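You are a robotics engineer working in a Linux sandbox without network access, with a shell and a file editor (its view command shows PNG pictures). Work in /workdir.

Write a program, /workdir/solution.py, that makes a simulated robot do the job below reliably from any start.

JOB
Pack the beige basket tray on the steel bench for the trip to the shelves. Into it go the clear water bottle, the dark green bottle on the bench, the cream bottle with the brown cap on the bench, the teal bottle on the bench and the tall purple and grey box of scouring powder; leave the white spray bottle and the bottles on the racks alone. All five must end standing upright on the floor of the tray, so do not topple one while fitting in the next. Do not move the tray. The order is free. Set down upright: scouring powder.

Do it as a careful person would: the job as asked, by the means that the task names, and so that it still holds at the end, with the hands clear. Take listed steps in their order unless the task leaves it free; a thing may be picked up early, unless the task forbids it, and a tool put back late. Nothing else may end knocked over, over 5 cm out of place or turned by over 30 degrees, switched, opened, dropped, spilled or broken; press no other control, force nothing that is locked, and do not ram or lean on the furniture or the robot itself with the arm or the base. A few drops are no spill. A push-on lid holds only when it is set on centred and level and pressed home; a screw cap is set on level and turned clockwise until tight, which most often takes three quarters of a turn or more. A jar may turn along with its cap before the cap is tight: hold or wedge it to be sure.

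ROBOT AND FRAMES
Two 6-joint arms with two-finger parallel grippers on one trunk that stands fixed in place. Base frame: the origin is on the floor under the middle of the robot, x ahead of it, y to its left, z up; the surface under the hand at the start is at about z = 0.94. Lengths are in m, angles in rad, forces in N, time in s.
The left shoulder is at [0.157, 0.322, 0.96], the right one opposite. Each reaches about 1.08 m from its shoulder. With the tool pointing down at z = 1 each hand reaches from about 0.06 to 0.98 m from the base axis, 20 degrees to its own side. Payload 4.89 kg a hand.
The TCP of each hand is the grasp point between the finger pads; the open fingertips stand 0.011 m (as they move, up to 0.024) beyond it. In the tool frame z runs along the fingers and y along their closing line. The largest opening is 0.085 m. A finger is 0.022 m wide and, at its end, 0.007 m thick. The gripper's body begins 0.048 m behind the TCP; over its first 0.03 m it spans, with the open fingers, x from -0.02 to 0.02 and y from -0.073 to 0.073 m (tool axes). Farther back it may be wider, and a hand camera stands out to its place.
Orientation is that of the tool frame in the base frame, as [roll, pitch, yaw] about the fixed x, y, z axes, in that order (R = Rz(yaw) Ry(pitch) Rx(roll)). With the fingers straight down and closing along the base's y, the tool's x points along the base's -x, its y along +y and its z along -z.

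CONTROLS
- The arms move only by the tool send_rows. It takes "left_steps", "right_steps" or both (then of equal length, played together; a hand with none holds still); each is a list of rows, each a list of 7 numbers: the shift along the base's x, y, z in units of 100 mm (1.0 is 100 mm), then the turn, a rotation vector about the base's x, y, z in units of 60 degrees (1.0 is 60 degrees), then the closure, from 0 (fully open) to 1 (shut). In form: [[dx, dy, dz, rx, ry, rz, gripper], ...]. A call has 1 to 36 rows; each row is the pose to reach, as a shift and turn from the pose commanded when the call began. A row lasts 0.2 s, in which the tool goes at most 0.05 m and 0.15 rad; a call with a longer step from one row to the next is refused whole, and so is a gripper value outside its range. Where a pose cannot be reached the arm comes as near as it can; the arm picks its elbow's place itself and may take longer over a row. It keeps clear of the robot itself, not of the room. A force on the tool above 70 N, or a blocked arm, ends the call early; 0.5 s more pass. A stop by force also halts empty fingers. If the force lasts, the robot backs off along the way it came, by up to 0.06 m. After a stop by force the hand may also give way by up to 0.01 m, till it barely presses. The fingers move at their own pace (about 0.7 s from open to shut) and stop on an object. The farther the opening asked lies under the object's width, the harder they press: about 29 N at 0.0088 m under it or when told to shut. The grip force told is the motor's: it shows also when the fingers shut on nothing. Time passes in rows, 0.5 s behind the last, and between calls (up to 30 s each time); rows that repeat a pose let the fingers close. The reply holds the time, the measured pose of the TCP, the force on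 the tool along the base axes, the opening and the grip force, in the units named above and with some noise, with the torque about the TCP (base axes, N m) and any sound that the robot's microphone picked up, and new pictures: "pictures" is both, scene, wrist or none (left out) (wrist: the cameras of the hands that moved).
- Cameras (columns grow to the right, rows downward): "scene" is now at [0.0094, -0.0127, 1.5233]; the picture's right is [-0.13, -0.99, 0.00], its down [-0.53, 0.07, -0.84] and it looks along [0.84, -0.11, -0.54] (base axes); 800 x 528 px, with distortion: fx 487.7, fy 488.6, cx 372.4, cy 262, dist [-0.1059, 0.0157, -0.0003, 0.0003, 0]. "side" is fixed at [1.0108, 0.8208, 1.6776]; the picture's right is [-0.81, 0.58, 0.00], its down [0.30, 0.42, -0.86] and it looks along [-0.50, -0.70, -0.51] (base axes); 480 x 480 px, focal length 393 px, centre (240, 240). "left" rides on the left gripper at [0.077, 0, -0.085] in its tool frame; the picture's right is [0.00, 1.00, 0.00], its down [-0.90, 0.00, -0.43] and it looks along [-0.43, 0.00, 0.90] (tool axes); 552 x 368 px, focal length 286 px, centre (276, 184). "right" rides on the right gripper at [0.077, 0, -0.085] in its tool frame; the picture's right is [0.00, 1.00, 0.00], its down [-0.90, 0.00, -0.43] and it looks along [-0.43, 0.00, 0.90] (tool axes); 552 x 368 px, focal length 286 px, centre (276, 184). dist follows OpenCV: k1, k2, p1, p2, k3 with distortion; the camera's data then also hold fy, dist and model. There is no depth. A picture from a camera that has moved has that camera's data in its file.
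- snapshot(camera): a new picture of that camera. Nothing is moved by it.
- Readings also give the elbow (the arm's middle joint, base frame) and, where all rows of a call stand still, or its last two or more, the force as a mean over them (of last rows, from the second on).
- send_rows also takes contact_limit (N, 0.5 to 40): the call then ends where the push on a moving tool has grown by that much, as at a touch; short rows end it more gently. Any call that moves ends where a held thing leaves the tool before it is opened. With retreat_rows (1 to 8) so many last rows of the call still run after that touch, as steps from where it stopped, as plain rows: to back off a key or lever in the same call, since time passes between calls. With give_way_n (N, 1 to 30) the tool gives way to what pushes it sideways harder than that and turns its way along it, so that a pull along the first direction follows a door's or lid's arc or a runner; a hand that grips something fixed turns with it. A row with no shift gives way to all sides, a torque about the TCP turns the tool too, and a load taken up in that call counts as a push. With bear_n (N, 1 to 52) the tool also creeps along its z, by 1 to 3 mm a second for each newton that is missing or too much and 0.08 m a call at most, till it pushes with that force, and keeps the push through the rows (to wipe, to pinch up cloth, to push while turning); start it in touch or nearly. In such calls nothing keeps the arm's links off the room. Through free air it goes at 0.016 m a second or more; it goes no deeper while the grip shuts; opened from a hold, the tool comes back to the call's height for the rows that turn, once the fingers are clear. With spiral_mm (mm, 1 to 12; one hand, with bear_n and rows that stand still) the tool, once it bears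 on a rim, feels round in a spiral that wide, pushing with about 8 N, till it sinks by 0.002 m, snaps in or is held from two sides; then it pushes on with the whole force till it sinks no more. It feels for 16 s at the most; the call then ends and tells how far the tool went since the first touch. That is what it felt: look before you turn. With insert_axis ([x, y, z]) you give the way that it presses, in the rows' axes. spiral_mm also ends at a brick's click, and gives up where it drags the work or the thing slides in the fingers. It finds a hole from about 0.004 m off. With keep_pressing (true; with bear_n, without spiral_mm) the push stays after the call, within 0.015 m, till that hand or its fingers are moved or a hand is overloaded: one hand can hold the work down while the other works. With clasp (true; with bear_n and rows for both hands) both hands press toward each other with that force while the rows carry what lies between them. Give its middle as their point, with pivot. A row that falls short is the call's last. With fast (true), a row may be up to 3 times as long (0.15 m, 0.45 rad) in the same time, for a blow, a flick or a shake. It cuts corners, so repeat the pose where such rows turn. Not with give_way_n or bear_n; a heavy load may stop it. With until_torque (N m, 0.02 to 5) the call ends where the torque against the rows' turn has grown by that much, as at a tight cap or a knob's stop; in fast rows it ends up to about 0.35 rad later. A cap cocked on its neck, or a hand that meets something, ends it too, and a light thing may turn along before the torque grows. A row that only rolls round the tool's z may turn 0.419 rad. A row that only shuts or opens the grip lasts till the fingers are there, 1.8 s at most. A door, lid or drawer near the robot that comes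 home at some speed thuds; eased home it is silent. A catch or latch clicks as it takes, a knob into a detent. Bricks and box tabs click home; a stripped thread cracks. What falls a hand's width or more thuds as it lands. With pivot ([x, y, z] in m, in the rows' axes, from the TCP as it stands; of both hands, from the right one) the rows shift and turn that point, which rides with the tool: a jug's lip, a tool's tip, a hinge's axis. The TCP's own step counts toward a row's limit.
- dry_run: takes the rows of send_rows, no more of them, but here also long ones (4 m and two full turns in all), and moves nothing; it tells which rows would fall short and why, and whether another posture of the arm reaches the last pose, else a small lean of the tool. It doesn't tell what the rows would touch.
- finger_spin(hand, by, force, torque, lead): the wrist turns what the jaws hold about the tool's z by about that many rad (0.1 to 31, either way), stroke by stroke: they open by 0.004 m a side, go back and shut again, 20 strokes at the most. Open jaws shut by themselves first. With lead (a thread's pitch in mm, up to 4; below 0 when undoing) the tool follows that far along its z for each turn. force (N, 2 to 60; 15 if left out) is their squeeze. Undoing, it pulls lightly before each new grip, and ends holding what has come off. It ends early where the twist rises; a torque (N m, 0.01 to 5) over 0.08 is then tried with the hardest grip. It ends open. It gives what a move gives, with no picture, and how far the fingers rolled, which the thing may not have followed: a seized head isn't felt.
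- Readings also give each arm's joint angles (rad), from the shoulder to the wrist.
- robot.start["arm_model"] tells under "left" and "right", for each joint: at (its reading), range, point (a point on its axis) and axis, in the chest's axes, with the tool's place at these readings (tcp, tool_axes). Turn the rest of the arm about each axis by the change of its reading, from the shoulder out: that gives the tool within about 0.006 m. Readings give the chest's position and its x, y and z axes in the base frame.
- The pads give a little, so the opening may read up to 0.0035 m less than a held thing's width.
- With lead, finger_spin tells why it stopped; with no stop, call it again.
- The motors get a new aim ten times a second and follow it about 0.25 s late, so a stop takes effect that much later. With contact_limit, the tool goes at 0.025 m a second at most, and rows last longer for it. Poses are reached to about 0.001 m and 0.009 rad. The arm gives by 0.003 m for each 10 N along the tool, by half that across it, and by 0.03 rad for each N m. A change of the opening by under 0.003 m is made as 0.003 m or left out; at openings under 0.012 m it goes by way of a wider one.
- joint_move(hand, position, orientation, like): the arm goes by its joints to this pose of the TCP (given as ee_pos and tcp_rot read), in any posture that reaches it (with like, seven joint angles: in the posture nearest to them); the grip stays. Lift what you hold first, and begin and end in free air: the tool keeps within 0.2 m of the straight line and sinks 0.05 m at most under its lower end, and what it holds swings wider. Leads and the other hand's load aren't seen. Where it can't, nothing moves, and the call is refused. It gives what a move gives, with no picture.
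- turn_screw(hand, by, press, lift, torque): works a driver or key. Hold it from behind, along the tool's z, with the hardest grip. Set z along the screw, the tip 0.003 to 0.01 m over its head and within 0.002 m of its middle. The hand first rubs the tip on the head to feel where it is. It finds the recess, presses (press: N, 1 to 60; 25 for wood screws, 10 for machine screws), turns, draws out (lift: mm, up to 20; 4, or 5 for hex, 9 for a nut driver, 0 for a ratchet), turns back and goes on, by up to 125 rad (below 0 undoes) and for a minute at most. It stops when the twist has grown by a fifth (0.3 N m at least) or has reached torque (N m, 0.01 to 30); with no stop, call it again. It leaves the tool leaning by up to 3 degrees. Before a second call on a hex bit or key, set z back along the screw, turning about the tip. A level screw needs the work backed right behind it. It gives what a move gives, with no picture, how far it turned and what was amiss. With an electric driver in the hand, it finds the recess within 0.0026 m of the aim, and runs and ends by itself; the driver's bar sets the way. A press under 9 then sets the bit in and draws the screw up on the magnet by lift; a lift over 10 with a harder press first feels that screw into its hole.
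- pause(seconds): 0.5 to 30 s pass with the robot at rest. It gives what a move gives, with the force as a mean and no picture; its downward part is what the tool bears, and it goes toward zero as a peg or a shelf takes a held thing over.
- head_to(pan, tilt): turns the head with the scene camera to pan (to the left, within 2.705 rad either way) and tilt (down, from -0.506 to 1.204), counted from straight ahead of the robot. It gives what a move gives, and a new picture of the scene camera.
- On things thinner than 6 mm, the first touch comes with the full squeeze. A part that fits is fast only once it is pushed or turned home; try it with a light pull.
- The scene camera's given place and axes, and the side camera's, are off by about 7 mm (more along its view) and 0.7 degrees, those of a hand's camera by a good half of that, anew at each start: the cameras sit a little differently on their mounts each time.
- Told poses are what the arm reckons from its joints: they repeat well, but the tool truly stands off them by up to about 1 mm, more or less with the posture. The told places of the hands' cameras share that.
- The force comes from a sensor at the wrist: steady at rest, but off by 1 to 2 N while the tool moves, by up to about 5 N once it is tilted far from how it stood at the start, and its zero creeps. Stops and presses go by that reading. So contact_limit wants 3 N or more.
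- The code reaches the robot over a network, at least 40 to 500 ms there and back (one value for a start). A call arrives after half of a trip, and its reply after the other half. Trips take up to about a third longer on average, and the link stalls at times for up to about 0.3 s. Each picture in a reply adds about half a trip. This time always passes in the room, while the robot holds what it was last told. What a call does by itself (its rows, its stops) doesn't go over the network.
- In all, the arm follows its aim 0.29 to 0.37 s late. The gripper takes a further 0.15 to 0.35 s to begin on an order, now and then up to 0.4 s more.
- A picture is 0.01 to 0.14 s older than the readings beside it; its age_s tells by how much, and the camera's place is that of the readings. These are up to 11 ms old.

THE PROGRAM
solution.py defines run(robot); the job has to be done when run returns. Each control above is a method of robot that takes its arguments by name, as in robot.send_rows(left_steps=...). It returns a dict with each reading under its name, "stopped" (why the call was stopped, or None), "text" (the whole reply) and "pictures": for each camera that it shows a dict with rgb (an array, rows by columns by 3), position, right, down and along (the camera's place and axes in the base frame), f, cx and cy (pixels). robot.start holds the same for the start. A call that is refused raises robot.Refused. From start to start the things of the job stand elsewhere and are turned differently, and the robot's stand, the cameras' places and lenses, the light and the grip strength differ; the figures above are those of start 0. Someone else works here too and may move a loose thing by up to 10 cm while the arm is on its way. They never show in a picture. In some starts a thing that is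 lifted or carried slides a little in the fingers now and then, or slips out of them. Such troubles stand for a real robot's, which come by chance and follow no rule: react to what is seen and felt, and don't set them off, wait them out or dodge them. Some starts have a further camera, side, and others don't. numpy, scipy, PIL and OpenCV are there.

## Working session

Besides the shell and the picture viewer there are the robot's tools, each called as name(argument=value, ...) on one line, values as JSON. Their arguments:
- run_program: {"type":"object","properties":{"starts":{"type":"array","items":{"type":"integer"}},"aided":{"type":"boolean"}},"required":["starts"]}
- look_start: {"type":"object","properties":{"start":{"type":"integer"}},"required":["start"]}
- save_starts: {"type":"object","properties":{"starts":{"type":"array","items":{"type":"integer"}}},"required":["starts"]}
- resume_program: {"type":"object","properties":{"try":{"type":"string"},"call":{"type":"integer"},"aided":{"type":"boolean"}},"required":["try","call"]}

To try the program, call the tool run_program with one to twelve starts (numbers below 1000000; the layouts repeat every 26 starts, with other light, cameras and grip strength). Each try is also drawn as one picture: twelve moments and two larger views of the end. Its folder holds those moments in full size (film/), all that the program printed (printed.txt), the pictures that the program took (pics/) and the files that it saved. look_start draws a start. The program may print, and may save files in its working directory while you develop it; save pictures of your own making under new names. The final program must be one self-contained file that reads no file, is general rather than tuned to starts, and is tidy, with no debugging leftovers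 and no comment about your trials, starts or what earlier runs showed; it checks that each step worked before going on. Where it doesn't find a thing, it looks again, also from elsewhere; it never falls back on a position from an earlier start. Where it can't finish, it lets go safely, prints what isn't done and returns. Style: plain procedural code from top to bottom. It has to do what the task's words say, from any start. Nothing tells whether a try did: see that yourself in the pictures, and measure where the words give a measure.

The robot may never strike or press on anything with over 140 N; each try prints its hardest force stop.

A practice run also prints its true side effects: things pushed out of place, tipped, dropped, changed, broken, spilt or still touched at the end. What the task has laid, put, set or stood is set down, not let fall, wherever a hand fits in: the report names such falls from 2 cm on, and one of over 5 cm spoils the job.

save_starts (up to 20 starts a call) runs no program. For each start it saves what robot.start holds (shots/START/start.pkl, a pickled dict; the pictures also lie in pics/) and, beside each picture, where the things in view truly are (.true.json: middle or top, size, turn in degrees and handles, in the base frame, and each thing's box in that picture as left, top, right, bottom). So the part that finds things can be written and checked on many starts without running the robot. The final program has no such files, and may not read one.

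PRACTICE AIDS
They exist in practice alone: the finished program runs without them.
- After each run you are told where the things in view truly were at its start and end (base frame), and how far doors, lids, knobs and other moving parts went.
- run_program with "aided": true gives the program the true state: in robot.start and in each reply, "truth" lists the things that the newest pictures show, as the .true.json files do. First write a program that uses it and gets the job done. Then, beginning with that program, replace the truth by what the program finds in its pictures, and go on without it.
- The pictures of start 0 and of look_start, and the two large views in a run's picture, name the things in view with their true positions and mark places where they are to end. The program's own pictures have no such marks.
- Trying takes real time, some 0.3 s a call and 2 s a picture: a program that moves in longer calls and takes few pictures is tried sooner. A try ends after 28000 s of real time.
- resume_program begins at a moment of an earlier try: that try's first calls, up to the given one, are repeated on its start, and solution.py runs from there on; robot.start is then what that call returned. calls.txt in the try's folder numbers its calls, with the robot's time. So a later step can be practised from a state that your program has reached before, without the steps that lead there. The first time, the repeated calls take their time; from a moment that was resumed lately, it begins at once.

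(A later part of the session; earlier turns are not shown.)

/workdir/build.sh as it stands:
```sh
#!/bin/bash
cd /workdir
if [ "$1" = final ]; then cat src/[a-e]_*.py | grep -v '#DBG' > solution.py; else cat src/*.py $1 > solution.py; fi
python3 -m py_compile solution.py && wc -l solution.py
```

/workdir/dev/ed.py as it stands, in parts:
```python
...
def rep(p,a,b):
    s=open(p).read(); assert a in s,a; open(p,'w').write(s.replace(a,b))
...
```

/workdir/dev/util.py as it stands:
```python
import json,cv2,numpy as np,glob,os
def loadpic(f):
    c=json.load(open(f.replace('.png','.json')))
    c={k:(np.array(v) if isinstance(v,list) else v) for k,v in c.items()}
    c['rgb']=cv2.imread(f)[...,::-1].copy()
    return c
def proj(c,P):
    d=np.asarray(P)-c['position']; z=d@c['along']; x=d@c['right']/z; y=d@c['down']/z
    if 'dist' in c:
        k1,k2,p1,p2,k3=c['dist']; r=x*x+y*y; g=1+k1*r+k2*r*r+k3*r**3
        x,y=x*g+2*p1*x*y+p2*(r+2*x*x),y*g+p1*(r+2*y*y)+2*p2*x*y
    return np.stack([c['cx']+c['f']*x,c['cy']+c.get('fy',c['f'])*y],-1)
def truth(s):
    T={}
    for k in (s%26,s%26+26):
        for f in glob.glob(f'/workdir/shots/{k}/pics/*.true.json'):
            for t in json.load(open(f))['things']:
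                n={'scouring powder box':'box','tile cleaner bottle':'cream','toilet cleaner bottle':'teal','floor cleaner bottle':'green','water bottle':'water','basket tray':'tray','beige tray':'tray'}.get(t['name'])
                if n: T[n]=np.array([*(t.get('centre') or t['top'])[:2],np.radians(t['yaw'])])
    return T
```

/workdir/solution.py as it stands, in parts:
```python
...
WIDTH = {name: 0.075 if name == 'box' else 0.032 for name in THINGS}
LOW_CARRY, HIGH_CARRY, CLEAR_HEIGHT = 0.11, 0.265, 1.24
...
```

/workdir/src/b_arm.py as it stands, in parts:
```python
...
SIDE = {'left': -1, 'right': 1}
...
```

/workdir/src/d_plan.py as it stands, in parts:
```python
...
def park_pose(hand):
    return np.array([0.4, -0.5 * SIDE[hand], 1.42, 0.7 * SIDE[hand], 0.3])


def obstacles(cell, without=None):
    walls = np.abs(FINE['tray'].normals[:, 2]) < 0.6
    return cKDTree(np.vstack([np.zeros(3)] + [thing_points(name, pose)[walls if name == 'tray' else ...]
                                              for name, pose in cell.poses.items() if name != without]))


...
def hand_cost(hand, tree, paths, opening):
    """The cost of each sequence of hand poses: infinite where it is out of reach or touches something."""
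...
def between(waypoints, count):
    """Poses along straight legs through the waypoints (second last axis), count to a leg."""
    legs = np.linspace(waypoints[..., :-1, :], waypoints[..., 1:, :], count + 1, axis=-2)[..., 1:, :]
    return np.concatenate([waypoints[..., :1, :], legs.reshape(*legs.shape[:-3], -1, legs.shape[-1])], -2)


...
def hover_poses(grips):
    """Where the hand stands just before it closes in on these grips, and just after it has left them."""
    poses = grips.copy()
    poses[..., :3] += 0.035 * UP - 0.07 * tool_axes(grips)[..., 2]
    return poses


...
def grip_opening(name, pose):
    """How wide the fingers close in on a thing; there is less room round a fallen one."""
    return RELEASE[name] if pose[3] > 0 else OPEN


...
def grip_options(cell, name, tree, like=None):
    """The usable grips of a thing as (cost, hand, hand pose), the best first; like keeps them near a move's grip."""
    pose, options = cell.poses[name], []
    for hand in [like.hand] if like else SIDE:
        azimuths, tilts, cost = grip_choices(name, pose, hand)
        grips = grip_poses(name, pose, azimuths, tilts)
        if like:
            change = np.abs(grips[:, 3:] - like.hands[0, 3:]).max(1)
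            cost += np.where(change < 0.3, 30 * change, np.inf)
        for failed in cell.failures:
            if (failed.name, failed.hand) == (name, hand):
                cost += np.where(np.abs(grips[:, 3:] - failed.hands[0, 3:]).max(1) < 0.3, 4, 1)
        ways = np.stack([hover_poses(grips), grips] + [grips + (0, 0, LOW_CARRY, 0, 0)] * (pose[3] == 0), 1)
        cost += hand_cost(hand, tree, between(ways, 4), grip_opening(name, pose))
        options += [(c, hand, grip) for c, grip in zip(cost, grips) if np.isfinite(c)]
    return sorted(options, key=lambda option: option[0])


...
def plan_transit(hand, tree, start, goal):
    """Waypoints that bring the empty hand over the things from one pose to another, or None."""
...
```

```bash
cd /workdir && cat src/c_see.py; cat src/z_dbg.py
```

```text
# ---------------------------------------------------------------- seeing

GOOD_MATCH = 0.3


def to_pixels(view, points):
    """Columns and rows of points given in the camera's axes."""
    depth = np.maximum(points[..., 2], 0.01)
    x, y = points[..., 0] / depth, points[..., 1] / depth
    square = np.minimum(x * x + y * y, 2)
    gain = 1 + square * (view.dist[0] + square * view.dist[1])
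    return view.cx + view.fx * gain * x, view.cy + view.fy * gain * y


def project(view, points):
    return to_pixels(view, (points - view.position) @ view.axes.T)


def sample(image, columns, rows):
    return cv2.remap(image, np.float32(np.atleast_2d(columns)), np.float32(np.atleast_2d(rows)), cv2.INTER_LINEAR)


def shifted(view, error):
    """The view with its camera shifted and turned, in its own axes."""
    return SimpleNamespace(**{**vars(view), 'position': view.position + error[:3] @ view.axes,
                              'axes': Rotation.from_rotvec(error[3:]).as_matrix().T @ view.axes})


def climb(score, start, spread, rounds=9, count=80):
    """The best parameters near start, by sampling around the best so far, and their score."""
    free = np.asarray(spread) > 0
    best = np.array(start, float)
    middle, cover = best[free], np.diag(np.asarray(spread)[free] ** 2)
    for _ in range(rounds):
        tries = np.tile(best, (count, 1))
        tries[1, free] = middle
        tries[2:, free] = middle + RANDOM.standard_normal((count - 2, free.sum())) @ np.linalg.cholesky(cover).T
        scores = score(tries)
        order = np.argsort(-scores)
        best, leaders = tries[order[0]], tries[order[:count // 7]][:, free]
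        cover = 0.15 * cover + 0.85 * (leaders - middle).T @ (leaders - middle) / len(leaders)
        middle = leaders.mean(0)
    return best, scores.max()


def raw_view(picture):
    logs = np.log(cv2.GaussianBlur(np.float32(picture['rgb']), (0, 0), 0.6) + 10)
    red, green, blue = logs.transpose(2, 0, 1)
    return SimpleNamespace(
        position=np.array(picture['position']), axes=np.array([picture[k] for k in ('right', 'down', 'along')]),
        fx=picture['f'], fy=picture.get('fy', picture['f']), cx=picture['cx'], cy=picture['cy'],
        dist=[float(k) for k in picture.get('dist', (0, 0))], size=red.shape,
        colours=np.stack([red - blue, (red + blue) / 2 - green, logs.mean(-1)], -1))


def bench_colour(view):
    """The commonest colour where the bench is."""
    spots = combinations(np.arange(0.4, 1.0, 0.01), np.arange(-0.6, 0.6, 0.01), BENCH)
    colours = sample(view.colours, *project(view, spots))[0]
    colours = colours[colours[:, 2] > 3.7]
    middle = np.median(colours[colours[:, 0] < np.percentile(colours[:, 0], 70)], axis=0)
    return np.median(colours[(np.abs(colours - middle) < (0.15, 0.06, 0.4)).all(1)], axis=0)


def mount_error(hand, replies):
    """How far a hand's camera sits off its told place, from the outlines of the two dark, open pads."""
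    corners = np.array([(-0.011, -0.0265), (-0.011, 0.011), (0.011, 0.011), (0.011, -0.0265)])
    edge = np.vstack([np.linspace(a, b, 32)[4:-4] for a, b in zip(corners, corners[1:])])
    outward = np.repeat([(-1, 0), (0, 1), (1, 0)], 24, axis=0)
    pads = np.array([[np.insert(edge + outward * step, 1, side * OPEN / 2, axis=1) for side in (-1, 1)]
                     for step in (0.0012, -0.0012)]).reshape(-1, 3)
    seen = []
    for reply in replies:
        view = raw_view(reply['pictures'][hand])
        points = Rotation.from_euler('xyz', reply[hand + '_tcp_rot']).apply(pads) + reply[hand + '_ee_pos']
        seen.append((view, view.colours[..., 2].copy(), (points - view.position) @ view.axes.T))

    def score(shifts):
        outside, inside = np.split(np.array([sample(lightness, *to_pixels(view, points - shifts[:, None]))
                                             for view, lightness, points in seen]), 2, axis=2)
        return np.tanh((outside - inside) * 1.2).mean((0, 2))

    shifts = combinations(*[np.arange(-15, 16) * 0.001] * 3)
    return np.r_[climb(score, shifts[score(shifts).argmax()], [0.0006] * 3)[0], 0, 0, 0]


def paint(image, view, points, value):
    """Fills the outline of these points in an image."""
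    points = points[(points - view.position) @ view.axes[2] > 0.02]
    if len(points):
        cv2.fillConvexPoly(image, cv2.convexHull(np.int32(np.round(np.c_[project(view, points)]))), float(value))


def open_depths(view, camera, reply):
    """How far each pixel sees: far, or nothing where the robot's own arms and fingers cover it."""
    depths = np.full(view.size, 9, np.float32)
    depths[0] = depths[-1] = 0
    for hand in SIDE:
        pose, opening = measured_pose(reply, hand), reply[hand + '_width']
        if hand == camera:
            tip, half = fingertip(opening), opening / 2
            pad = np.vstack([combinations((-0.011, 0.011), (half, half + 0.009), tip),
                             combinations((-0.012, 0.014), (half, half + 0.024), tip - 0.045)])
            link = combinations((-0.018, 0.018), (half - 0.003, half + 0.03, 0.09), (tip - 0.047, -0.065))
            for part in (pad, link, pad * (1, -1, 1), link * (1, -1, 1)):
                paint(depths, view, part @ tool_axes(pose).T + pose[:3], 0)
            continue
        centres, radii = robot_balls(hand, pose, opening)
        centres = (centres - view.position) @ view.axes.T
        for column, row, depth, radius in zip(*to_pixels(view, centres), centres[:, 2], radii):
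            if depth > radius:
                cv2.circle(depths, (int(column), int(row)), int(1.25 * view.fx * (radius + 0.003) / depth), 0, -1)
    return depths


def evidence_maps(view, bench):
    """For each material a map of how much each pixel speaks for it, all in one tall image."""
    odds = []
    for mean, spread in COLOURS.values():
        scaled = cv2.transform(view.colours, np.c_[np.eye(3), -(bench + mean)] / np.array(spread)[:, None])
        odds.append((1 + cv2.transform(scaled * scaled, np.ones((1, 3)) / 8)) ** -5.5 / np.prod(spread) ** 0.5)
    odds = np.float32(odds) / (np.float32(odds).sum(0) + 0.002)
    votes = np.float32([[votes.get(colour, -1) for colour in COLOURS] for _, votes in MATERIALS.values()])
    return cv2.GaussianBlur(np.vstack(np.tensordot(votes + 0.3, odds, 1) - 0.3), (0, 0), 0.7)


def make_views(cell, reply):
    """The reply's pictures, with their cameras' errors taken out, ready for matching."""
    views = []
    for camera, picture in reply['pictures'].items():
        if camera in cell.errors:
            view = shifted(raw_view(picture), cell.errors[camera])
            view.camera, view.depths = camera, open_depths(view, camera, reply)
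            view.evidence = evidence_maps(view, cell.bench[camera])
            views.append(view)
    return views


def sights(cell, name, views, slack=0, apart=False):
    """The views, each with its evidence and with how far each pixel sees before it meets another thing.

    With slack, a colour counts that many pixels beyond where it shows. With apart, what shows
    where another thing stands never counts, even in front of it."""
    points = {other: thing_points(other, pose) for other, pose in cell.poses.items() if other != name}
    parts = [(other, points[other][piece]) for other in points for piece in PIECES[other]]
    result = []
    for view in views:
        depths = np.full(view.size, 9, np.float32)
        ranges = [0 if other != 'tray' and (apart or name == 'tray') else (part.mean(0) - view.position) @ view.axes[2]
                  for other, part in parts]
        for k in np.argsort(ranges)[::-1]:
            paint(depths, view, parts[k][1], ranges[k])
        maps = view.evidence
        if slack:
            maps = cv2.GaussianBlur(cv2.dilate(maps, np.ones((2 * slack + 1,) * 2)), (0, 0), 0.5 + slack / 2)
        result.append((view, maps, cv2.erode(np.minimum(depths, view.depths), np.ones((5, 5)))))
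    return result


def match(shape, middles, turns, view, maps, depths):
    """For each placing of a shape and each material: the evidence under it, its pixels, and those in sight."""
    turns = np.float32(view.axes @ turns).transpose(0, 2, 1)
    points = shape.points @ turns + np.float32((middles - view.position) @ view.axes.T)[:, None]
    facing = np.maximum(-np.einsum('kij,kij->ki', shape.normals @ turns, points), 0)
    pixels = facing * shape.area * view.fx ** 2 / np.maximum(points[..., 2], 0.05) ** 3
    columns, rows = to_pixels(view, points)
    in_sight = pixels * (sample(depths, columns, rows) > np.maximum(points[..., 2], 0.02))
    evidence = sample(maps, columns, rows + np.float32(shape.material * view.size[0]))
    return np.array([evidence * in_sight, pixels, in_sight]) @ np.eye(len(MATERIALS), dtype=np.float32)[shape.material]


def likeness(name, poses, seen, detail=FINE):
    """For each pose: how well it explains the pictures, that as a share of the most possible, and its share in sight."""
    frames = thing_frames(name, poses)
    evidence, pixels, in_sight = np.stack([match(detail[name], *frames, *sight) for sight in seen], 1)
    weight = WEIGHTS / np.sqrt(pixels + 40)
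    score = (evidence * weight).sum((0, 2))
    result = np.array([score, score / (1 + (in_sight * weight).sum((0, 2))), (in_sight.sum(2) / pixels.sum(2)).max(0)])
    return result if np.ndim(poses) > 1 else result[:, 0]


def fit(name, pose, seen, spread, detail=FINE):
    """The pose near this one whose outline fits the pictures best; spread is in m and rad."""
    def score(poses):
        frames = thing_frames(name, poses)
        return sum(match(detail[name], *frames, *sight)[0] @ WEIGHTS for sight in seen)

    shift, turn = spread
    lean = turn / 3 * (pose[3] > 0)
    return climb(score, pose, [shift, shift, turn * {'tray': 0.15, 'water': 0}.get(name, 1), lean, lean, 0])[0]


def is_shown(name, pose, seen):
    """Whether the pictures show the thing at this pose, its top included."""
    _, quality, share = likeness(name, pose, seen)
    _, top_qualities, top_shares = np.transpose([likeness(name, pose, [sight], TOPS) for sight in seen])
    top_shown = ((top_qualities + 1) / 2 * top_shares).max()
    log(f'    shown {name} q{quality:.2f}/{share:.2f} top {top_shown:.2f}')  #DBG
    return quality > GOOD_MATCH and share > 0.25 and top_shown > 0.3


def search(cell, name, views, fallen, around=None):
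    """The likeliest poses of a thing, among the upright or the fallen ones, around a place or anywhere."""
    xs, ys = np.arange(0.3, 1.16, 0.018), np.arange(-0.8, 0.8, 0.018)
    yaws = {'water': [0], 'box': [0, 0.8], 'tray': np.arange(8) * np.pi / 8}.get(name, np.arange(4) * np.pi / 4)
    if fallen:
        poses = combinations(xs[::2], ys[::2], [0] if name in ('box', 'water') else [0, np.pi / 2],
                             (0.3, 0.7, 1.15, np.pi / 2, 1.9), np.arange(16) * np.pi / 8, 0)
        poses[:, 2] += poses[:, 4]
    else:
        poses = combinations(xs, ys, yaws, 0, 0, 0)
    if around is not None:
        poses = poses[np.linalg.norm(poses[:, :2] - around[:2], axis=1) < 0.3]
    seen = sights(cell, name, views, slack=2, apart=True)
    scores = np.concatenate([likeness(name, part, seen, COARSE)[0] for part in np.array_split(poses, len(poses) // 300 + 1)])
    found = []
    for _ in range(min(len(poses), 10 if fallen else 3)):
        pose = poses[scores.argmax()]
        near = np.linalg.norm(poses[:, :2] - pose[:2], axis=1) < 0.06
        scores[near & (np.abs(wrap(poses[:, 4] - pose[4])) < 0.5) & (poses[:, 3] == pose[3])] = -np.inf
        spread = [0.012, 0.012, 0.25, 0.15 * fallen, 0.15 * fallen, 0]
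        found.append(climb(lambda tries: likeness(name, tries, seen, COARSE)[0], pose, spread, 6))
    return [pose for pose, _ in sorted(found, key=lambda pair: -pair[1])]


def can_rest(cell, name, pose):
    """Whether a thing could stay as it is: one that leans only a little needs something to lean on."""
    return pose[3] == 0 or pose[3] > 0.45 or pose[3] > 0.1 and gaps(obstacles(cell, name), thing_points(name, pose)) < 0.008


def locate(cell, name, views, around=None):
    """Where a thing is, standing or fallen, and how well that explains the pictures; None if it isn't seen."""
    best, best_score, seen = None, 0, sights(cell, name, views)
    for fallen in (False,) if name == 'tray' else (False, True):
        to_beat = 1.15 * best_score
        for pose in search(cell, name, views, fallen, around)[:3]:
            pose = fit(name, pose, seen, (0.005, 0.15), MEDIUM)
            score = likeness(name, pose, seen)[0]
            log('   locate', name, fallen, np.round(pose, 3), f'{score:.0f}')  #DBG
            if score > max(to_beat, best_score) and is_shown(name, pose, seen) and can_rest(cell, name, pose):
                best, best_score = pose, score
    return best, best_score


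def update(cell, views, focus=None):
    """Checks each thing against new views and refines the one in focus; tells whether something has changed."""
    changed = False
    names = [name for name in cell.poses if name != cell.held]
    matches = {name: likeness(name, cell.poses[name], sights(cell, name, views)) for name in names}
    log('  look', [v.camera for v in views], ' '.join(f'{n} q{m[1]:.2f}/{m[2]:.2f}' for n, m in matches.items()))  #DBG
    for name in sorted(names, key=lambda name: matches[name][1]):
        pose = cell.poses[name]
        seen = sights(cell, name, views)
        score, quality, share = likeness(name, pose, seen)
        if share < 0.3:
            continue
        near = fit(name, pose, seen, (0.005, 0.12), FINE if name == focus else MEDIUM)
        shift = np.linalg.norm(near[:2] - pose[:2])
        if name == focus and shift < (0.03 if pose[3] else 0.015) and is_shown(name, near, seen):
            log('   refit', name, np.round((near - pose) * 1000))  #DBG
            cell.poses[name] = near
        elif name == focus or quality < 0.3 or shift > 0.011 and likeness(name, near, seen)[0] > 1.15 * score:
            found, found_score = locate(cell, name, views, pose)
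            if found is not None and found_score > 1.15 * score:
                log('   MOVED', name, np.round(found, 3))  #DBG
                cell.poses[name], changed = found, True
            elif name == focus or quality < 0.15:
                log('   LOST', name)  #DBG
                cell.lost.add(name)
                changed |= name == focus
        else:
            cell.lost.discard(name)
    check(cell)  #DBG
    return changed


def camera_error(camera, values):
    """Six free values as a camera's error; a hand's camera only turns about the pads, which it is set by."""
    if camera == 'scene':
        return values * (0.005, 0.005, 0.009, 0.01, 0.01, 0.01)
    turn = values[3:] * 0.006
    return np.r_[np.cross((0, 0.035, 0.105), turn), turn]


def calibrate(cell, views):
    """Corrects the cameras and the things' places so that all the views agree."""
    cameras, names, marks = list(cell.errors), list(cell.poses), []
    for view in views:
        for name, pose in cell.poses.items():
            seen = sights(cell, name, [view])
            if likeness(name, pose, seen)[2] > 0.6:
                own = fit(name, pose, seen, (0.007, 0), MEDIUM)
                if likeness(name, own, seen)[1] > GOOD_MATCH:
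                    height = {'water': 0.2, 'tray': 0.04}.get(name, 0.14) + BENCH
                    marks.append((view, names.index(name), height, np.ravel(project(view, np.r_[own[:2], height]))))
    places = np.array([cell.poses[name][:2] for name in names])

    def misfit(values):
        errors = dict(zip(cameras, map(camera_error, cameras, values[:18].reshape(3, 6))))
        moved = places + values[18:].reshape(-1, 2) * 0.03
        return np.concatenate([np.ravel(project(shifted(view, errors[view.camera]), np.r_[moved[k], height])) - pixel
                               for view, k, height, pixel in marks] + [0.6 * values])

    values = least_squares(misfit, np.zeros(18 + places.size), loss='soft_l1', f_scale=0.7).x
    for camera, part in zip(cameras, values[:18].reshape(3, 6)):
        cell.errors[camera] = cell.errors[camera] + camera_error(camera, part)
        for view in views:
            if view.camera == camera:
                vars(view).update(vars(shifted(view, camera_error(camera, part))))
    for name, step in zip(names, values[18:].reshape(-1, 2)):
        cell.poses[name][:2] += step * 0.03


import pickle, time, traceback
np.set_printoptions(suppress=True)
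LOG, DATA, TRUTH = [], [], {}
NAMES = {'scouring powder box': 'box', 'tile cleaner bottle': 'cream', 'toilet cleaner bottle': 'teal', 'floor cleaner bottle': 'green', 'water bottle': 'water', 'beige tray': 'tray'}
def log(*a): LOG.append(' '.join(map(str, a)))
def note(r):
    for t in r.get('truth') or []:
        if t['name'] in NAMES: TRUTH[NAMES[t['name']]] = t
def trace(cell, hand, poses):
    r = cell.reply
    err = '' if poses is None else np.round((measured_pose(r, hand) - poses[-1]) * 1000).astype(int)
    log(f"    t={r['time']} {hand} n={0 if poses is None else len(poses)} {np.round(r[hand + '_ee_pos'], 3)} {err} w={r[hand + '_width']} F={r[hand + '_force']}", ('STOP ' + r['stopped'][:75]) if r['stopped'] else '')
def record(cell, replies):
    for r in replies:
        note(r)
        DATA.append({**{k: v for k, v in r.items() if k != 'pictures'}, 'pictures': {c: {k: v for k, v in p.items() if k != 'rgb'} for c, p in r['pictures'].items()}, 'known': dict(TRUTH), 'first': r is replies[0], 'state': {k: v for k, v in cell.reply.items() if k.endswith(('ee_pos', 'tcp_rot', 'width'))}})
def check(cell):
    DATA.append({'pictures': {}, 'known': dict(TRUTH), 'cell': {k: pickle.loads(pickle.dumps(v)) for k, v in vars(cell).items() if k in ('poses', 'errors', 'bench', 'held')}})
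    out = []
    for n, p in cell.poses.items():
        if n in TRUTH:
            t = TRUTH[n]; c = np.array((t.get('centre') or t['top'])[:2])
            out.append(f"{n} {(p[0] - c[0]) * 1000:.0f},{(p[1] - c[1]) * 1000:.0f},{0 if n == 'water' else np.degrees(wrap(p[2] - np.radians(t['yaw']), np.pi / 2 if n == 'box' else np.pi)):.0f}" + (f" lean {np.degrees(p[3]):.0f}/{t.get('tilt')}" if p[3] or t.get('tilt', 0) > 2 else ''))
    if out: log('   err', ' | '.join(out))
real_run = run
def run(robot):
    t0 = time.process_time()
    try: real_run(robot)
    except Exception: print(traceback.format_exc())
    finally:
        open('log.txt', 'w').write('\n'.join(LOG) + '\n'); pickle.dump(DATA, open('data.pkl', 'wb'))
        print(f'cpu {time.process_time() - t0:.0f}s moves', sum(l.startswith('MOVE') for l in LOG), 'slips', sum('left the tool' in l for l in LOG), ' '.join(l.split()[0] + ':' + l.split()[1] for l in LOG if l.startswith(('   MOVED', '   LOST', '   FOUND'))))
```

```bash
cd /workdir && cat dev/ed.py dev/lib.py dev/t_fall.py dev/t_plan.py dev/h_drop.py dev/stats.py; ls runs | tail -30; ls
```

```text
def sub(p,a,b,new):
    s=open(p).read(); i=s.index(a); j=s.index(b,i+1) if b else len(s)
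    open(p,'w').write(s[:i]+new+s[j:])
def rep(p,a,b):
    s=open(p).read(); assert a in s,a; open(p,'w').write(s.replace(a,b))
A,B,C,D,E,Z=['/workdir/src/'+n+'.py' for n in 'a_head b_arm c_see d_plan e_run z_dbg'.split()]
import sys,glob; sys.path.insert(0,'/workdir/dev')
exec(''.join(open(f).read() for f in sorted(glob.glob('/workdir/src/*.py'))))
from data import old_run,rgb
from mont import mont
import time,pickle
exec(open('/workdir/dev/load.py').read());exec(open('/workdir/dev/draw.py').read())
exec(open('dev/lib.py').read())
from util import truth
def topple(cell,name,foot,rng):
    """pose after falling over from the upright pose foot"""
    tree=obstacles(cell,name);k=rng.integers(4)
    if name=='water': h=rng.uniform(0,7)
    elif name=='box' or rng.random()<0.15: h=foot[2]+k*np.pi/2
    else: h=foot[2]+np.pi/2+np.pi*(k%2)
    d=np.array([np.cos(h),np.sin(h)]);slide=rng.uniform(-0.03,0.06);last=None
    for lean in np.linspace(0.2,np.pi/2,30):
        p=np.r_[foot[:2]+d*(0.11*np.sin(lean)+0.03*(1-np.cos(lean))+slide*lean/1.57),foot[2],lean,h,0]
        if gaps(tree,thing_points(name,p,MEDIUM))<0.004: break
        last=p
    return last
def scenario(seed):
    rng=np.random.default_rng(seed)
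    cell=SimpleNamespace(poses={n:np.r_[t,0,0,0] for n,t in truth(seed%26).items()},failures=[],placed=set())
    P=plan_packing(cell);k=rng.integers(len(P))
    for p in P[:k]: cell.poses[p.name]=p.path[-1];cell.placed.add(p.name)
    p=P[k]
    for _ in range(50):
        foot=p.path[0].copy() if rng.random()<0.5 else between(p.path[1:4],20)[rng.integers(41)].copy();foot[5]=0
        if gaps(obstacles(cell,p.name),thing_points(p.name,foot,MEDIUM))<0.004:
            foot[:2]+=rng.normal(0,0.04,2)
            if gaps(obstacles(cell,p.name),thing_points(p.name,foot,MEDIUM))<0.004: continue
        f=topple(cell,p.name,foot,rng)
        if f is not None and f[3]>0.3 and f[0]>0.38: cell.poses[p.name]=f;return cell,p.name
    return scenario(seed+26*1000)
if __name__=='__main__' and sys.argv[1]=='make':
    pickle.dump([scenario(s) for s in range(104)],open('dev/falls.pkl','wb'));sys.exit()
S=pickle.load(open('dev/falls.pkl','rb'));ims=[];bad=[];costs=[]
col={'box':(160,0,160),'cream':(60,120,200),'teal':(160,140,0),'green':(0,120,0),'water':(255,80,0),'tray':(0,0,0)}
t0=time.time()
for i,(cell,name) in enumerate(S):
    if len(sys.argv)>2 and str(i) not in sys.argv[2:]: continue
    cell.reply=fake_reply();m=plan_move(cell,name);why=''
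    if not np.isfinite(m.cost): why='raise' if grip_options(cell,name,obstacles(cell,name)) else 'grip'
    costs.append(m.cost)
    if why:
        bad.append(f'{i}{name[0]}{why[0]}')
        im=np.full((200,300,3),255,'u1');px=lambda p:np.int32(np.c_[150-p[...,1]*200,250-p[...,0]*200])
        for n,p in cell.poses.items():
            (cv2.fillConvexPoly(im,cv2.convexHull(px(thing_points(n,p))),col[n]) if n==name else cv2.polylines(im,[cv2.convexHull(px(thing_points(n,p)))],True,col[n],1))
        cv2.circle(im,tuple(px(thing_points(name,cell.poses[name])[-1:])[0]),3,(0,0,255),-1)
        cv2.putText(im,f'{i} {name} {why} lean {cell.poses[name][3]:.2f}',(3,14),0,.45,(0,0,0));ims.append(im)
print(len(bad),bad,'costs',np.percentile([c for c in costs if np.isfinite(c)],[50,75,90,100]).round(1),f'{time.time()-t0:.0f}s')
if ims: mont(ims[:24],4,'dev/m.png')
exec(open('dev/lib.py').read())
from util import truth
ims=[]
def draw(cell,plans):
    im=np.full((300,400,3),255,'u1');px=lambda p:np.int32(np.c_[200-p[...,1]*280,330-p[...,0]*280])
    col={'box':(160,0,160),'cream':(60,120,200),'teal':(160,140,0),'green':(0,120,0),'water':(255,80,0),'tray':(0,0,0)}
    for n,p in cell.poses.items(): cv2.polylines(im,[cv2.convexHull(px(thing_points(n,p)))],True,col[n],1)
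    for k,p in enumerate(plans):
        cv2.fillConvexPoly(im,cv2.convexHull(px(thing_points(p.name,p.start))),col[p.name])
        cv2.polylines(im,[px(p.path)],False,col[p.name],3 if p.path[1,5]>0.2 else 1)
        cv2.putText(im,f'{k}{p.hand[0]} t{p.grip[4]:.1f} c{p.cost:.0f}',tuple(px(p.start[None])[0]+[-30,-14]),0,0.35,(0,0,0))
    return im
for s in map(int,sys.argv[1:]):
    cell=SimpleNamespace(poses={n:np.r_[t,0,0,0] for n,t in truth(s).items()},hands={h:park_pose(h) for h in SIDE})
    if s>=26:
        while True:
            n=RANDOM.choice(THINGS);old=cell.poses[n].copy();a=RANDOM.uniform(0,7);cell.poses[n][:3]+=[.1*np.cos(a),.1*np.sin(a),RANDOM.normal()]
            if gaps(obstacles(cell,n),thing_points(n,cell.poses[n]))>0.01 and 0.4<cell.poses[n][0]<1.02: break
            cell.poses[n]=old
    t0=time.time();plans=[];txt=''
    while True:
        todo=[n for n in THINGS if not is_packed(cell,n)]
        if not todo: break
        P=plan_packing(cell)
        if not P: txt+=' FAIL '+str(todo);break
        p=P[0]
        tr=plan_transit(cell,p.hand,hover_poses(p.grip))
        end=p.path[-1];g=gaps(obstacles(cell,p.name),thing_points(p.name,end));m=tray_margin(cell.poses['tray'],thing_points(p.name,end))
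        cell.poses[p.name]=end;plans.append(p)
        cell.hands[p.hand]=hover_poses(carrying(p.name,p.start,p.grip,end));tr2=plan_transit(cell,p.hand,park_pose(p.hand));cell.hands[p.hand]=park_pose(p.hand)
        txt+=f" {p.name[:2]}{p.hand[0].upper()} c{p.cost:.0f} g{g*1000:.0f} m{m*1000:.0f}{' HI' if p.path[1,5]>.2 else ''}{' NOTR' if tr is None or tr2 is None else ''} |"
    print(s,f'{time.time()-t0:.0f}s',txt,flush=True);ims.append(draw(cell,plans))
mont(ims,4,'dev/m.png')


# practice harness: lets things fall on purpose
HR = SimpleNamespace(rng=None, left=2)
real_carry = carry
def carry(cell, move, poses, speed):
    if HR.rng is None: HR.rng = np.random.default_rng(int(cell.robot.start['pictures']['scene']['f'] * 1000) + SEED); HR.turn = HR.rng.integers(0, 4); HR.n = 0
    if speed != 0.1 or HR.left == 0: return real_carry(cell, move, poses, speed)
    HR.n += 1
    if HR.n <= HR.turn: return real_carry(cell, move, poses, speed)
    HR.left -= 1; HR.turn = HR.n + HR.rng.integers(1, 3)
    path = between(np.array(poses), 8); hand = move.hand
    margin = tray_margin(cell.poses['tray'], path[:, None, :3])
    mode = HR.rng.choice(MODES)
    if mode == 'rim':
        k = max(2, int(np.argmax(margin > HR.rng.uniform(-0.06, 0.015))))
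        real_carry(cell, move, path[:k], speed)
    else:
        k = max(2, int(HR.rng.uniform(0, 0.7) * np.argmax(margin > -0.05)))
        real_carry(cell, move, path[:k], speed)
        here = measured_pose(cell.reply, hand)
        go(cell, hand, [here + (0, 0, -0.06, 0, 0.5 * (1 if here[4] < 0.35 and HR.rng.random() < 0.6 else -1))], 0.1)
    log('DROP', move.name, mode)
    cell.closure[hand] = 0.0; send(cell, hand, None)
    here = measured_pose(cell.reply, hand)
    go(cell, hand, [here + (0, 0, 0.04, 0, 0)], 0.1)
    set_fingers(cell, hand, 0)
    return False
SEED, MODES = 0, ['rim', 'tilt']
import sys,re,numpy as np,glob
# summary of qualities over logs
Q={};G={};S=[]
for d in sys.argv[1:]:
    cur=None
    for l in open(d+'/log.txt'):
        if l.startswith('MOVE'): cur=l.split()[1]
        if l.startswith('  look'):
            for n,q,s in re.findall(r'(\w+) q(-?[\d.]+)/([\d.]+)',l):
                if float(s)>=0.3: Q.setdefault(n,[]).append((float(q),d))
        if l.startswith('  at grip'):
            v=l.split('[')[1].strip(' ]\n').split(); G.setdefault(cur,[]).append(float(v[1]))
for n,v in Q.items():
    v.sort(); print(n,len(v),'low',[(q,d.split('_start')[1]) for q,d in v[:6]],'med',v[len(v)//2][0])
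for n,v in G.items(): print('grip',n,sorted(v)[:8])
007_start8
007_start9
008_start0
009_start1
009_start2
009_start59
009_start7
009_start8
009_start9
010_start107
010_start108
010_start109
010_start110
010_start114
010_start115
010_start116
010_start117
010_start118
010_start119
010_start120
010_start121
011_start130
011_start131
011_start132
011_start133
011_start134
011_start135
012_start131
013_start132
014_start131
__pycache__
build.sh
dev
pics
runs
shots
solution.py
src
start0
```

```bash
cd /workdir && export OMP_NUM_THREADS=1 OPENBLAS_NUM_THREADS=1 && python3 - <<'E'
exec(open('dev/ed.py').read())
rep(D,"""        ways = np.stack([hover_poses(grips), grips] + [grips + (0, 0, LOW_CARRY, 0, 0)] * (pose[3] == 0), 1)
        cost += hand_cost(hand, tree, between(ways, 4), grip_opening(name, pose))
""","""        cost += hand_cost(hand, tree, between(np.stack([hover_poses(grips), grips], 1), 4), grip_opening(name, pose))
        if pose[3] == 0:
            cost += hand_cost(hand, tree, between(np.stack([grips, grips + (0, 0, LOW_CARRY, 0, 0)], 1), 3), WIDTH[name]) / 4
""")
rep(C,"    outward = np.repeat(","    normals = np.repeat(")
rep(C,"edge + outward * step","edge + normals * step")
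s=open('dev/t_plan.py').read()
s=s.replace('p.start','p.path[0]').replace('p.grip','p.hands[0]')
s=s.replace("hands={h:park_pose(h) for h in SIDE})","failures=[],placed=set())")
s=s.replace("tr=plan_transit(cell,p.hand,hover_poses(p.hands[0]))","tr=plan_transit(p.hand,obstacles(cell),park_pose(p.hand),hover_poses(p.hands[0]))")
i=s.index("        cell.hands[p.hand]=hover");j=s.index("\n",i)
s=s[:i]+"        cell.placed.add(p.name);tr2=plan_transit(p.hand,obstacles(cell),hover_poses(p.hands[-1]),park_pose(p.hand))"+s[j:]
open('dev/t_plan.py','w').write(s)
E
(python3 dev/t_fall.py test > /tmp/fall.txt 2>&1; cp dev/m.png dev/m_fall.png) & 
(python3 dev/t_plan.py $(seq 0 25) > /tmp/plan.txt 2>&1; cp dev/m.png dev/m_plan.png) ; wait; cat /tmp/fall.txt /tmp/plan.txt
```

```text
27 ['1tg', '6tr', '11cg', '12gg', '14cg', '15wr', '21bg', '27cr', '30cr', '31tg', '34cg', '35cr', '36bg', '38bg', '42cg', '43tg', '54bg', '56bg', '57cg', '62tg', '63tg', '69cg', '79cg', '81cr', '95tg', '97cg', '101br'] costs [ 3.8  6.   9.7 17.1] 84s
0 18s  crR c3 g30 m13 | boL c5 g20 m13 | teR c3 g35 m15 | grR c2 g32 m17 | waR c1 g37 m22 |
1 24s  crL c4 g30 m14 | boL c1 g34 m21 | teR c2 g32 m14 | grR c3 g24 m9 | waL c2 g31 m16 |
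2 14s  crR c2 g36 m19 | boL c3 g30 m15 | teR c2 g32 m11 | grR c2 g27 m12 | waL c1 g36 m21 |
3 15s  crR c2 g26 m9 | boL c2 g29 m16 | teR c2 g32 m12 | grR c2 g27 m12 | waL c2 g29 m14 |
4 13s  crR c2 g29 m13 | boL c7 g30 m14 | teR c2 g33 m15 | grR c1 g33 m18 | waL c1 g31 m16 |
5 10s  crR c3 g29 m12 | boL c5 g29 m14 | teR c3 g33 m15 | grR c1 g34 m20 | waL c1 g30 m16 |
6 13s  crL c6 g31 m15 | boL c3 g27 m11 | teR c1 g33 m13 | grR c2 g27 m14 | waR c1 g32 m17 |
7 16s  crL c3 g30 m14 | boL c2 g29 m15 | teR c2 g36 m17 | grR c2 g24 m10 | waL c1 g35 m20 |
8 15s  crR c2 g31 m14 | boL c6 g30 m18 HI | teR c2 g37 m15 | grR c2 g27 m13 | waL c1 g35 m20 |
9 15s  crR c1 g29 m13 | boL c3 g31 m17 | teR c2 g35 m18 | grR c2 g31 m16 | waR c1 g35 m20 |
10 19s  crL c3 g25 m9 | boL c5 g30 m16 | teR c2 g35 m14 | grR c1 g30 m16 | waL c1 g36 m21 |
11 16s  crL c4 g29 m13 | boL c2 g31 m17 | teR c2 g34 m16 | grR c1 g33 m19 | waL c1 g31 m17 |
12 17s  crL c4 g31 m13 | boL c4 g32 m19 | teR c1 g34 m16 | grR c1 g29 m15 | waL c2 g31 m16 |
13 10s  crL c2 g30 m13 | boL c1 g29 m14 | teR c2 g33 m13 | grR c1 g29 m16 | waL c1 g30 m16 |
14 24s  crL c3 g27 m11 | boL c5 g16 m15 | teR c2 g28 m11 | grR c3 g25 m12 | waL c1 g30 m15 |
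15 16s  crL c2 g31 m14 | boL c2 g31 m16 | teR c1 g38 m20 | grR c2 g30 m16 | waL c1 g35 m20 |
16 11s  crR c3 g28 m11 | boL c3 g27 m11 | teR c1 g34 m16 | grR c1 g27 m13 | waL c1 g34 m19 |
17 14s  crR c4 g30 m14 | boL c5 g31 m18 | teR c2 g33 m14 | grR c2 g30 m16 | waL c1 g32 m17 |
18 11s  crR c2 g33 m16 | boL c2 g30 m15 | teR c3 g34 m16 | grR c1 g33 m18 | waL c1 g35 m20 |
19 13s  crR c2 g31 m15 | boL c1 g29 m18 | teR c1 g34 m13 | grR c2 g28 m13 | waL c1 g32 m18 |
20 11s  crR c3 g32 m15 | boL c1 g27 m12 | teR c1 g35 m14 | grR c2 g28 m15 | waL c1 g35 m20 |
21 18s  crL c2 g30 m14 | boL c3 g33 m18 | teR c2 g31 m14 | grR c2 g27 m12 | waL c1 g32 m17 |
22 11s  crL c4 g24 m8 | boL c4 g30 m18 | teR c1 g39 m18 | grR c2 g29 m15 | waL c1 g36 m21 |
23 13s  crR c1 g50 m42 | boL c5 g31 m16 | teR c2 g33 m12 | grR c2 g28 m13 | waL c1 g35 m21 |
24 12s  crR c3 g30 m13 | boL c2 g31 m15 | teR c2 g33 m15 | grR c1 g33 m19 | waL c1 g33 m18 |
25 14s  crL c6 g31 m14 | boL c2 g31 m16 | teR c1 g37 m20 | grR c2 g31 m16 | waL c1 g32 m17 |
```

View /workdir/dev/m_fall.png

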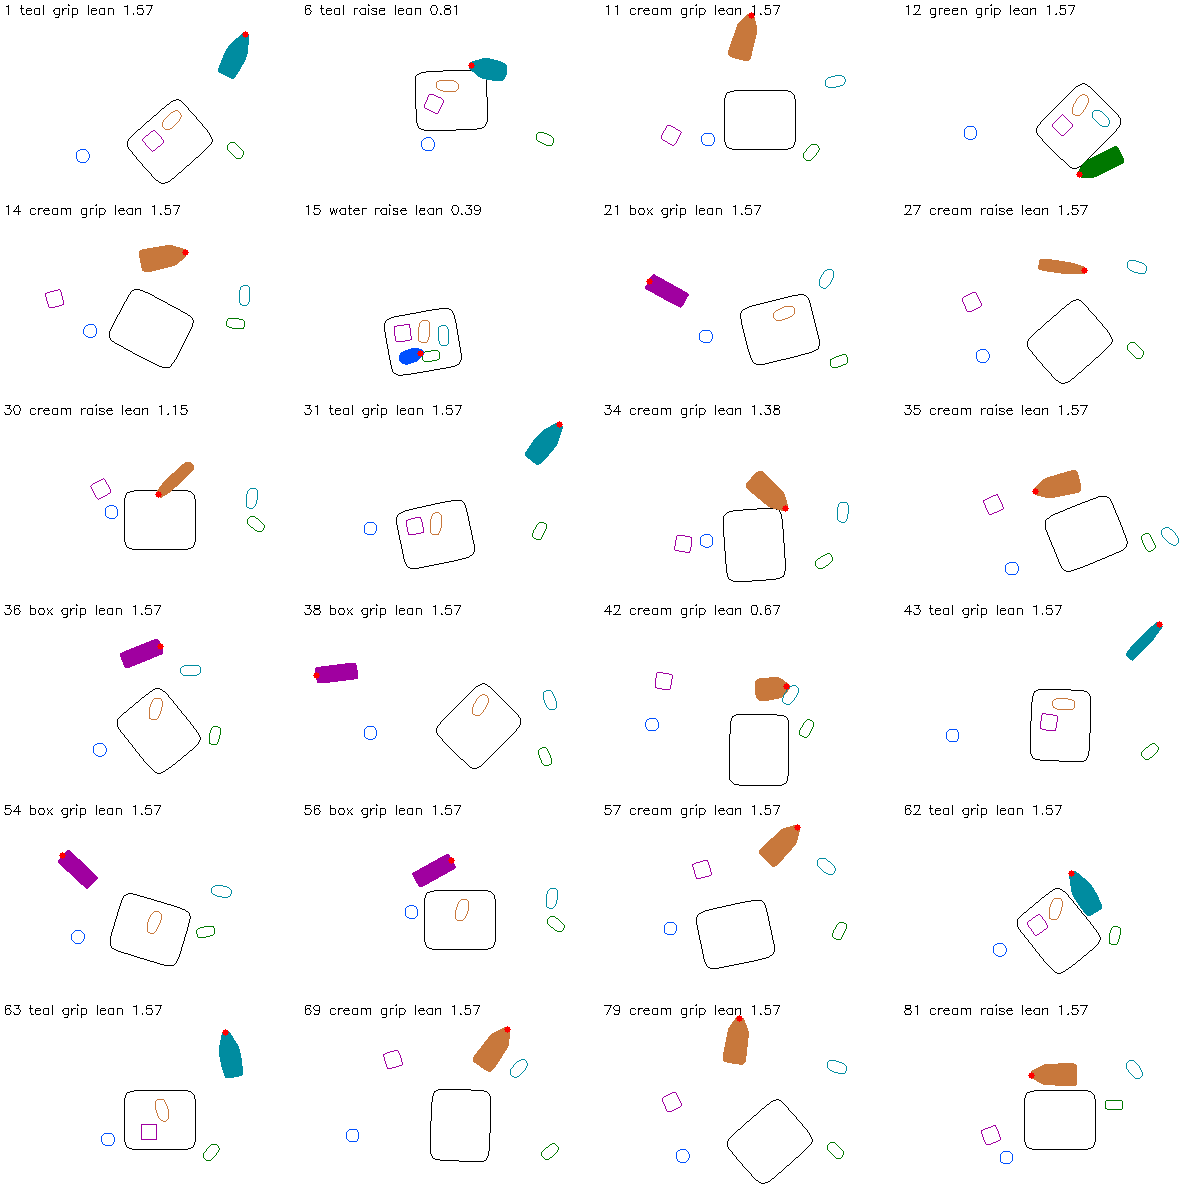

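```bash
cd /workdir && ./build.sh
```

```text
1166 solution.py
```

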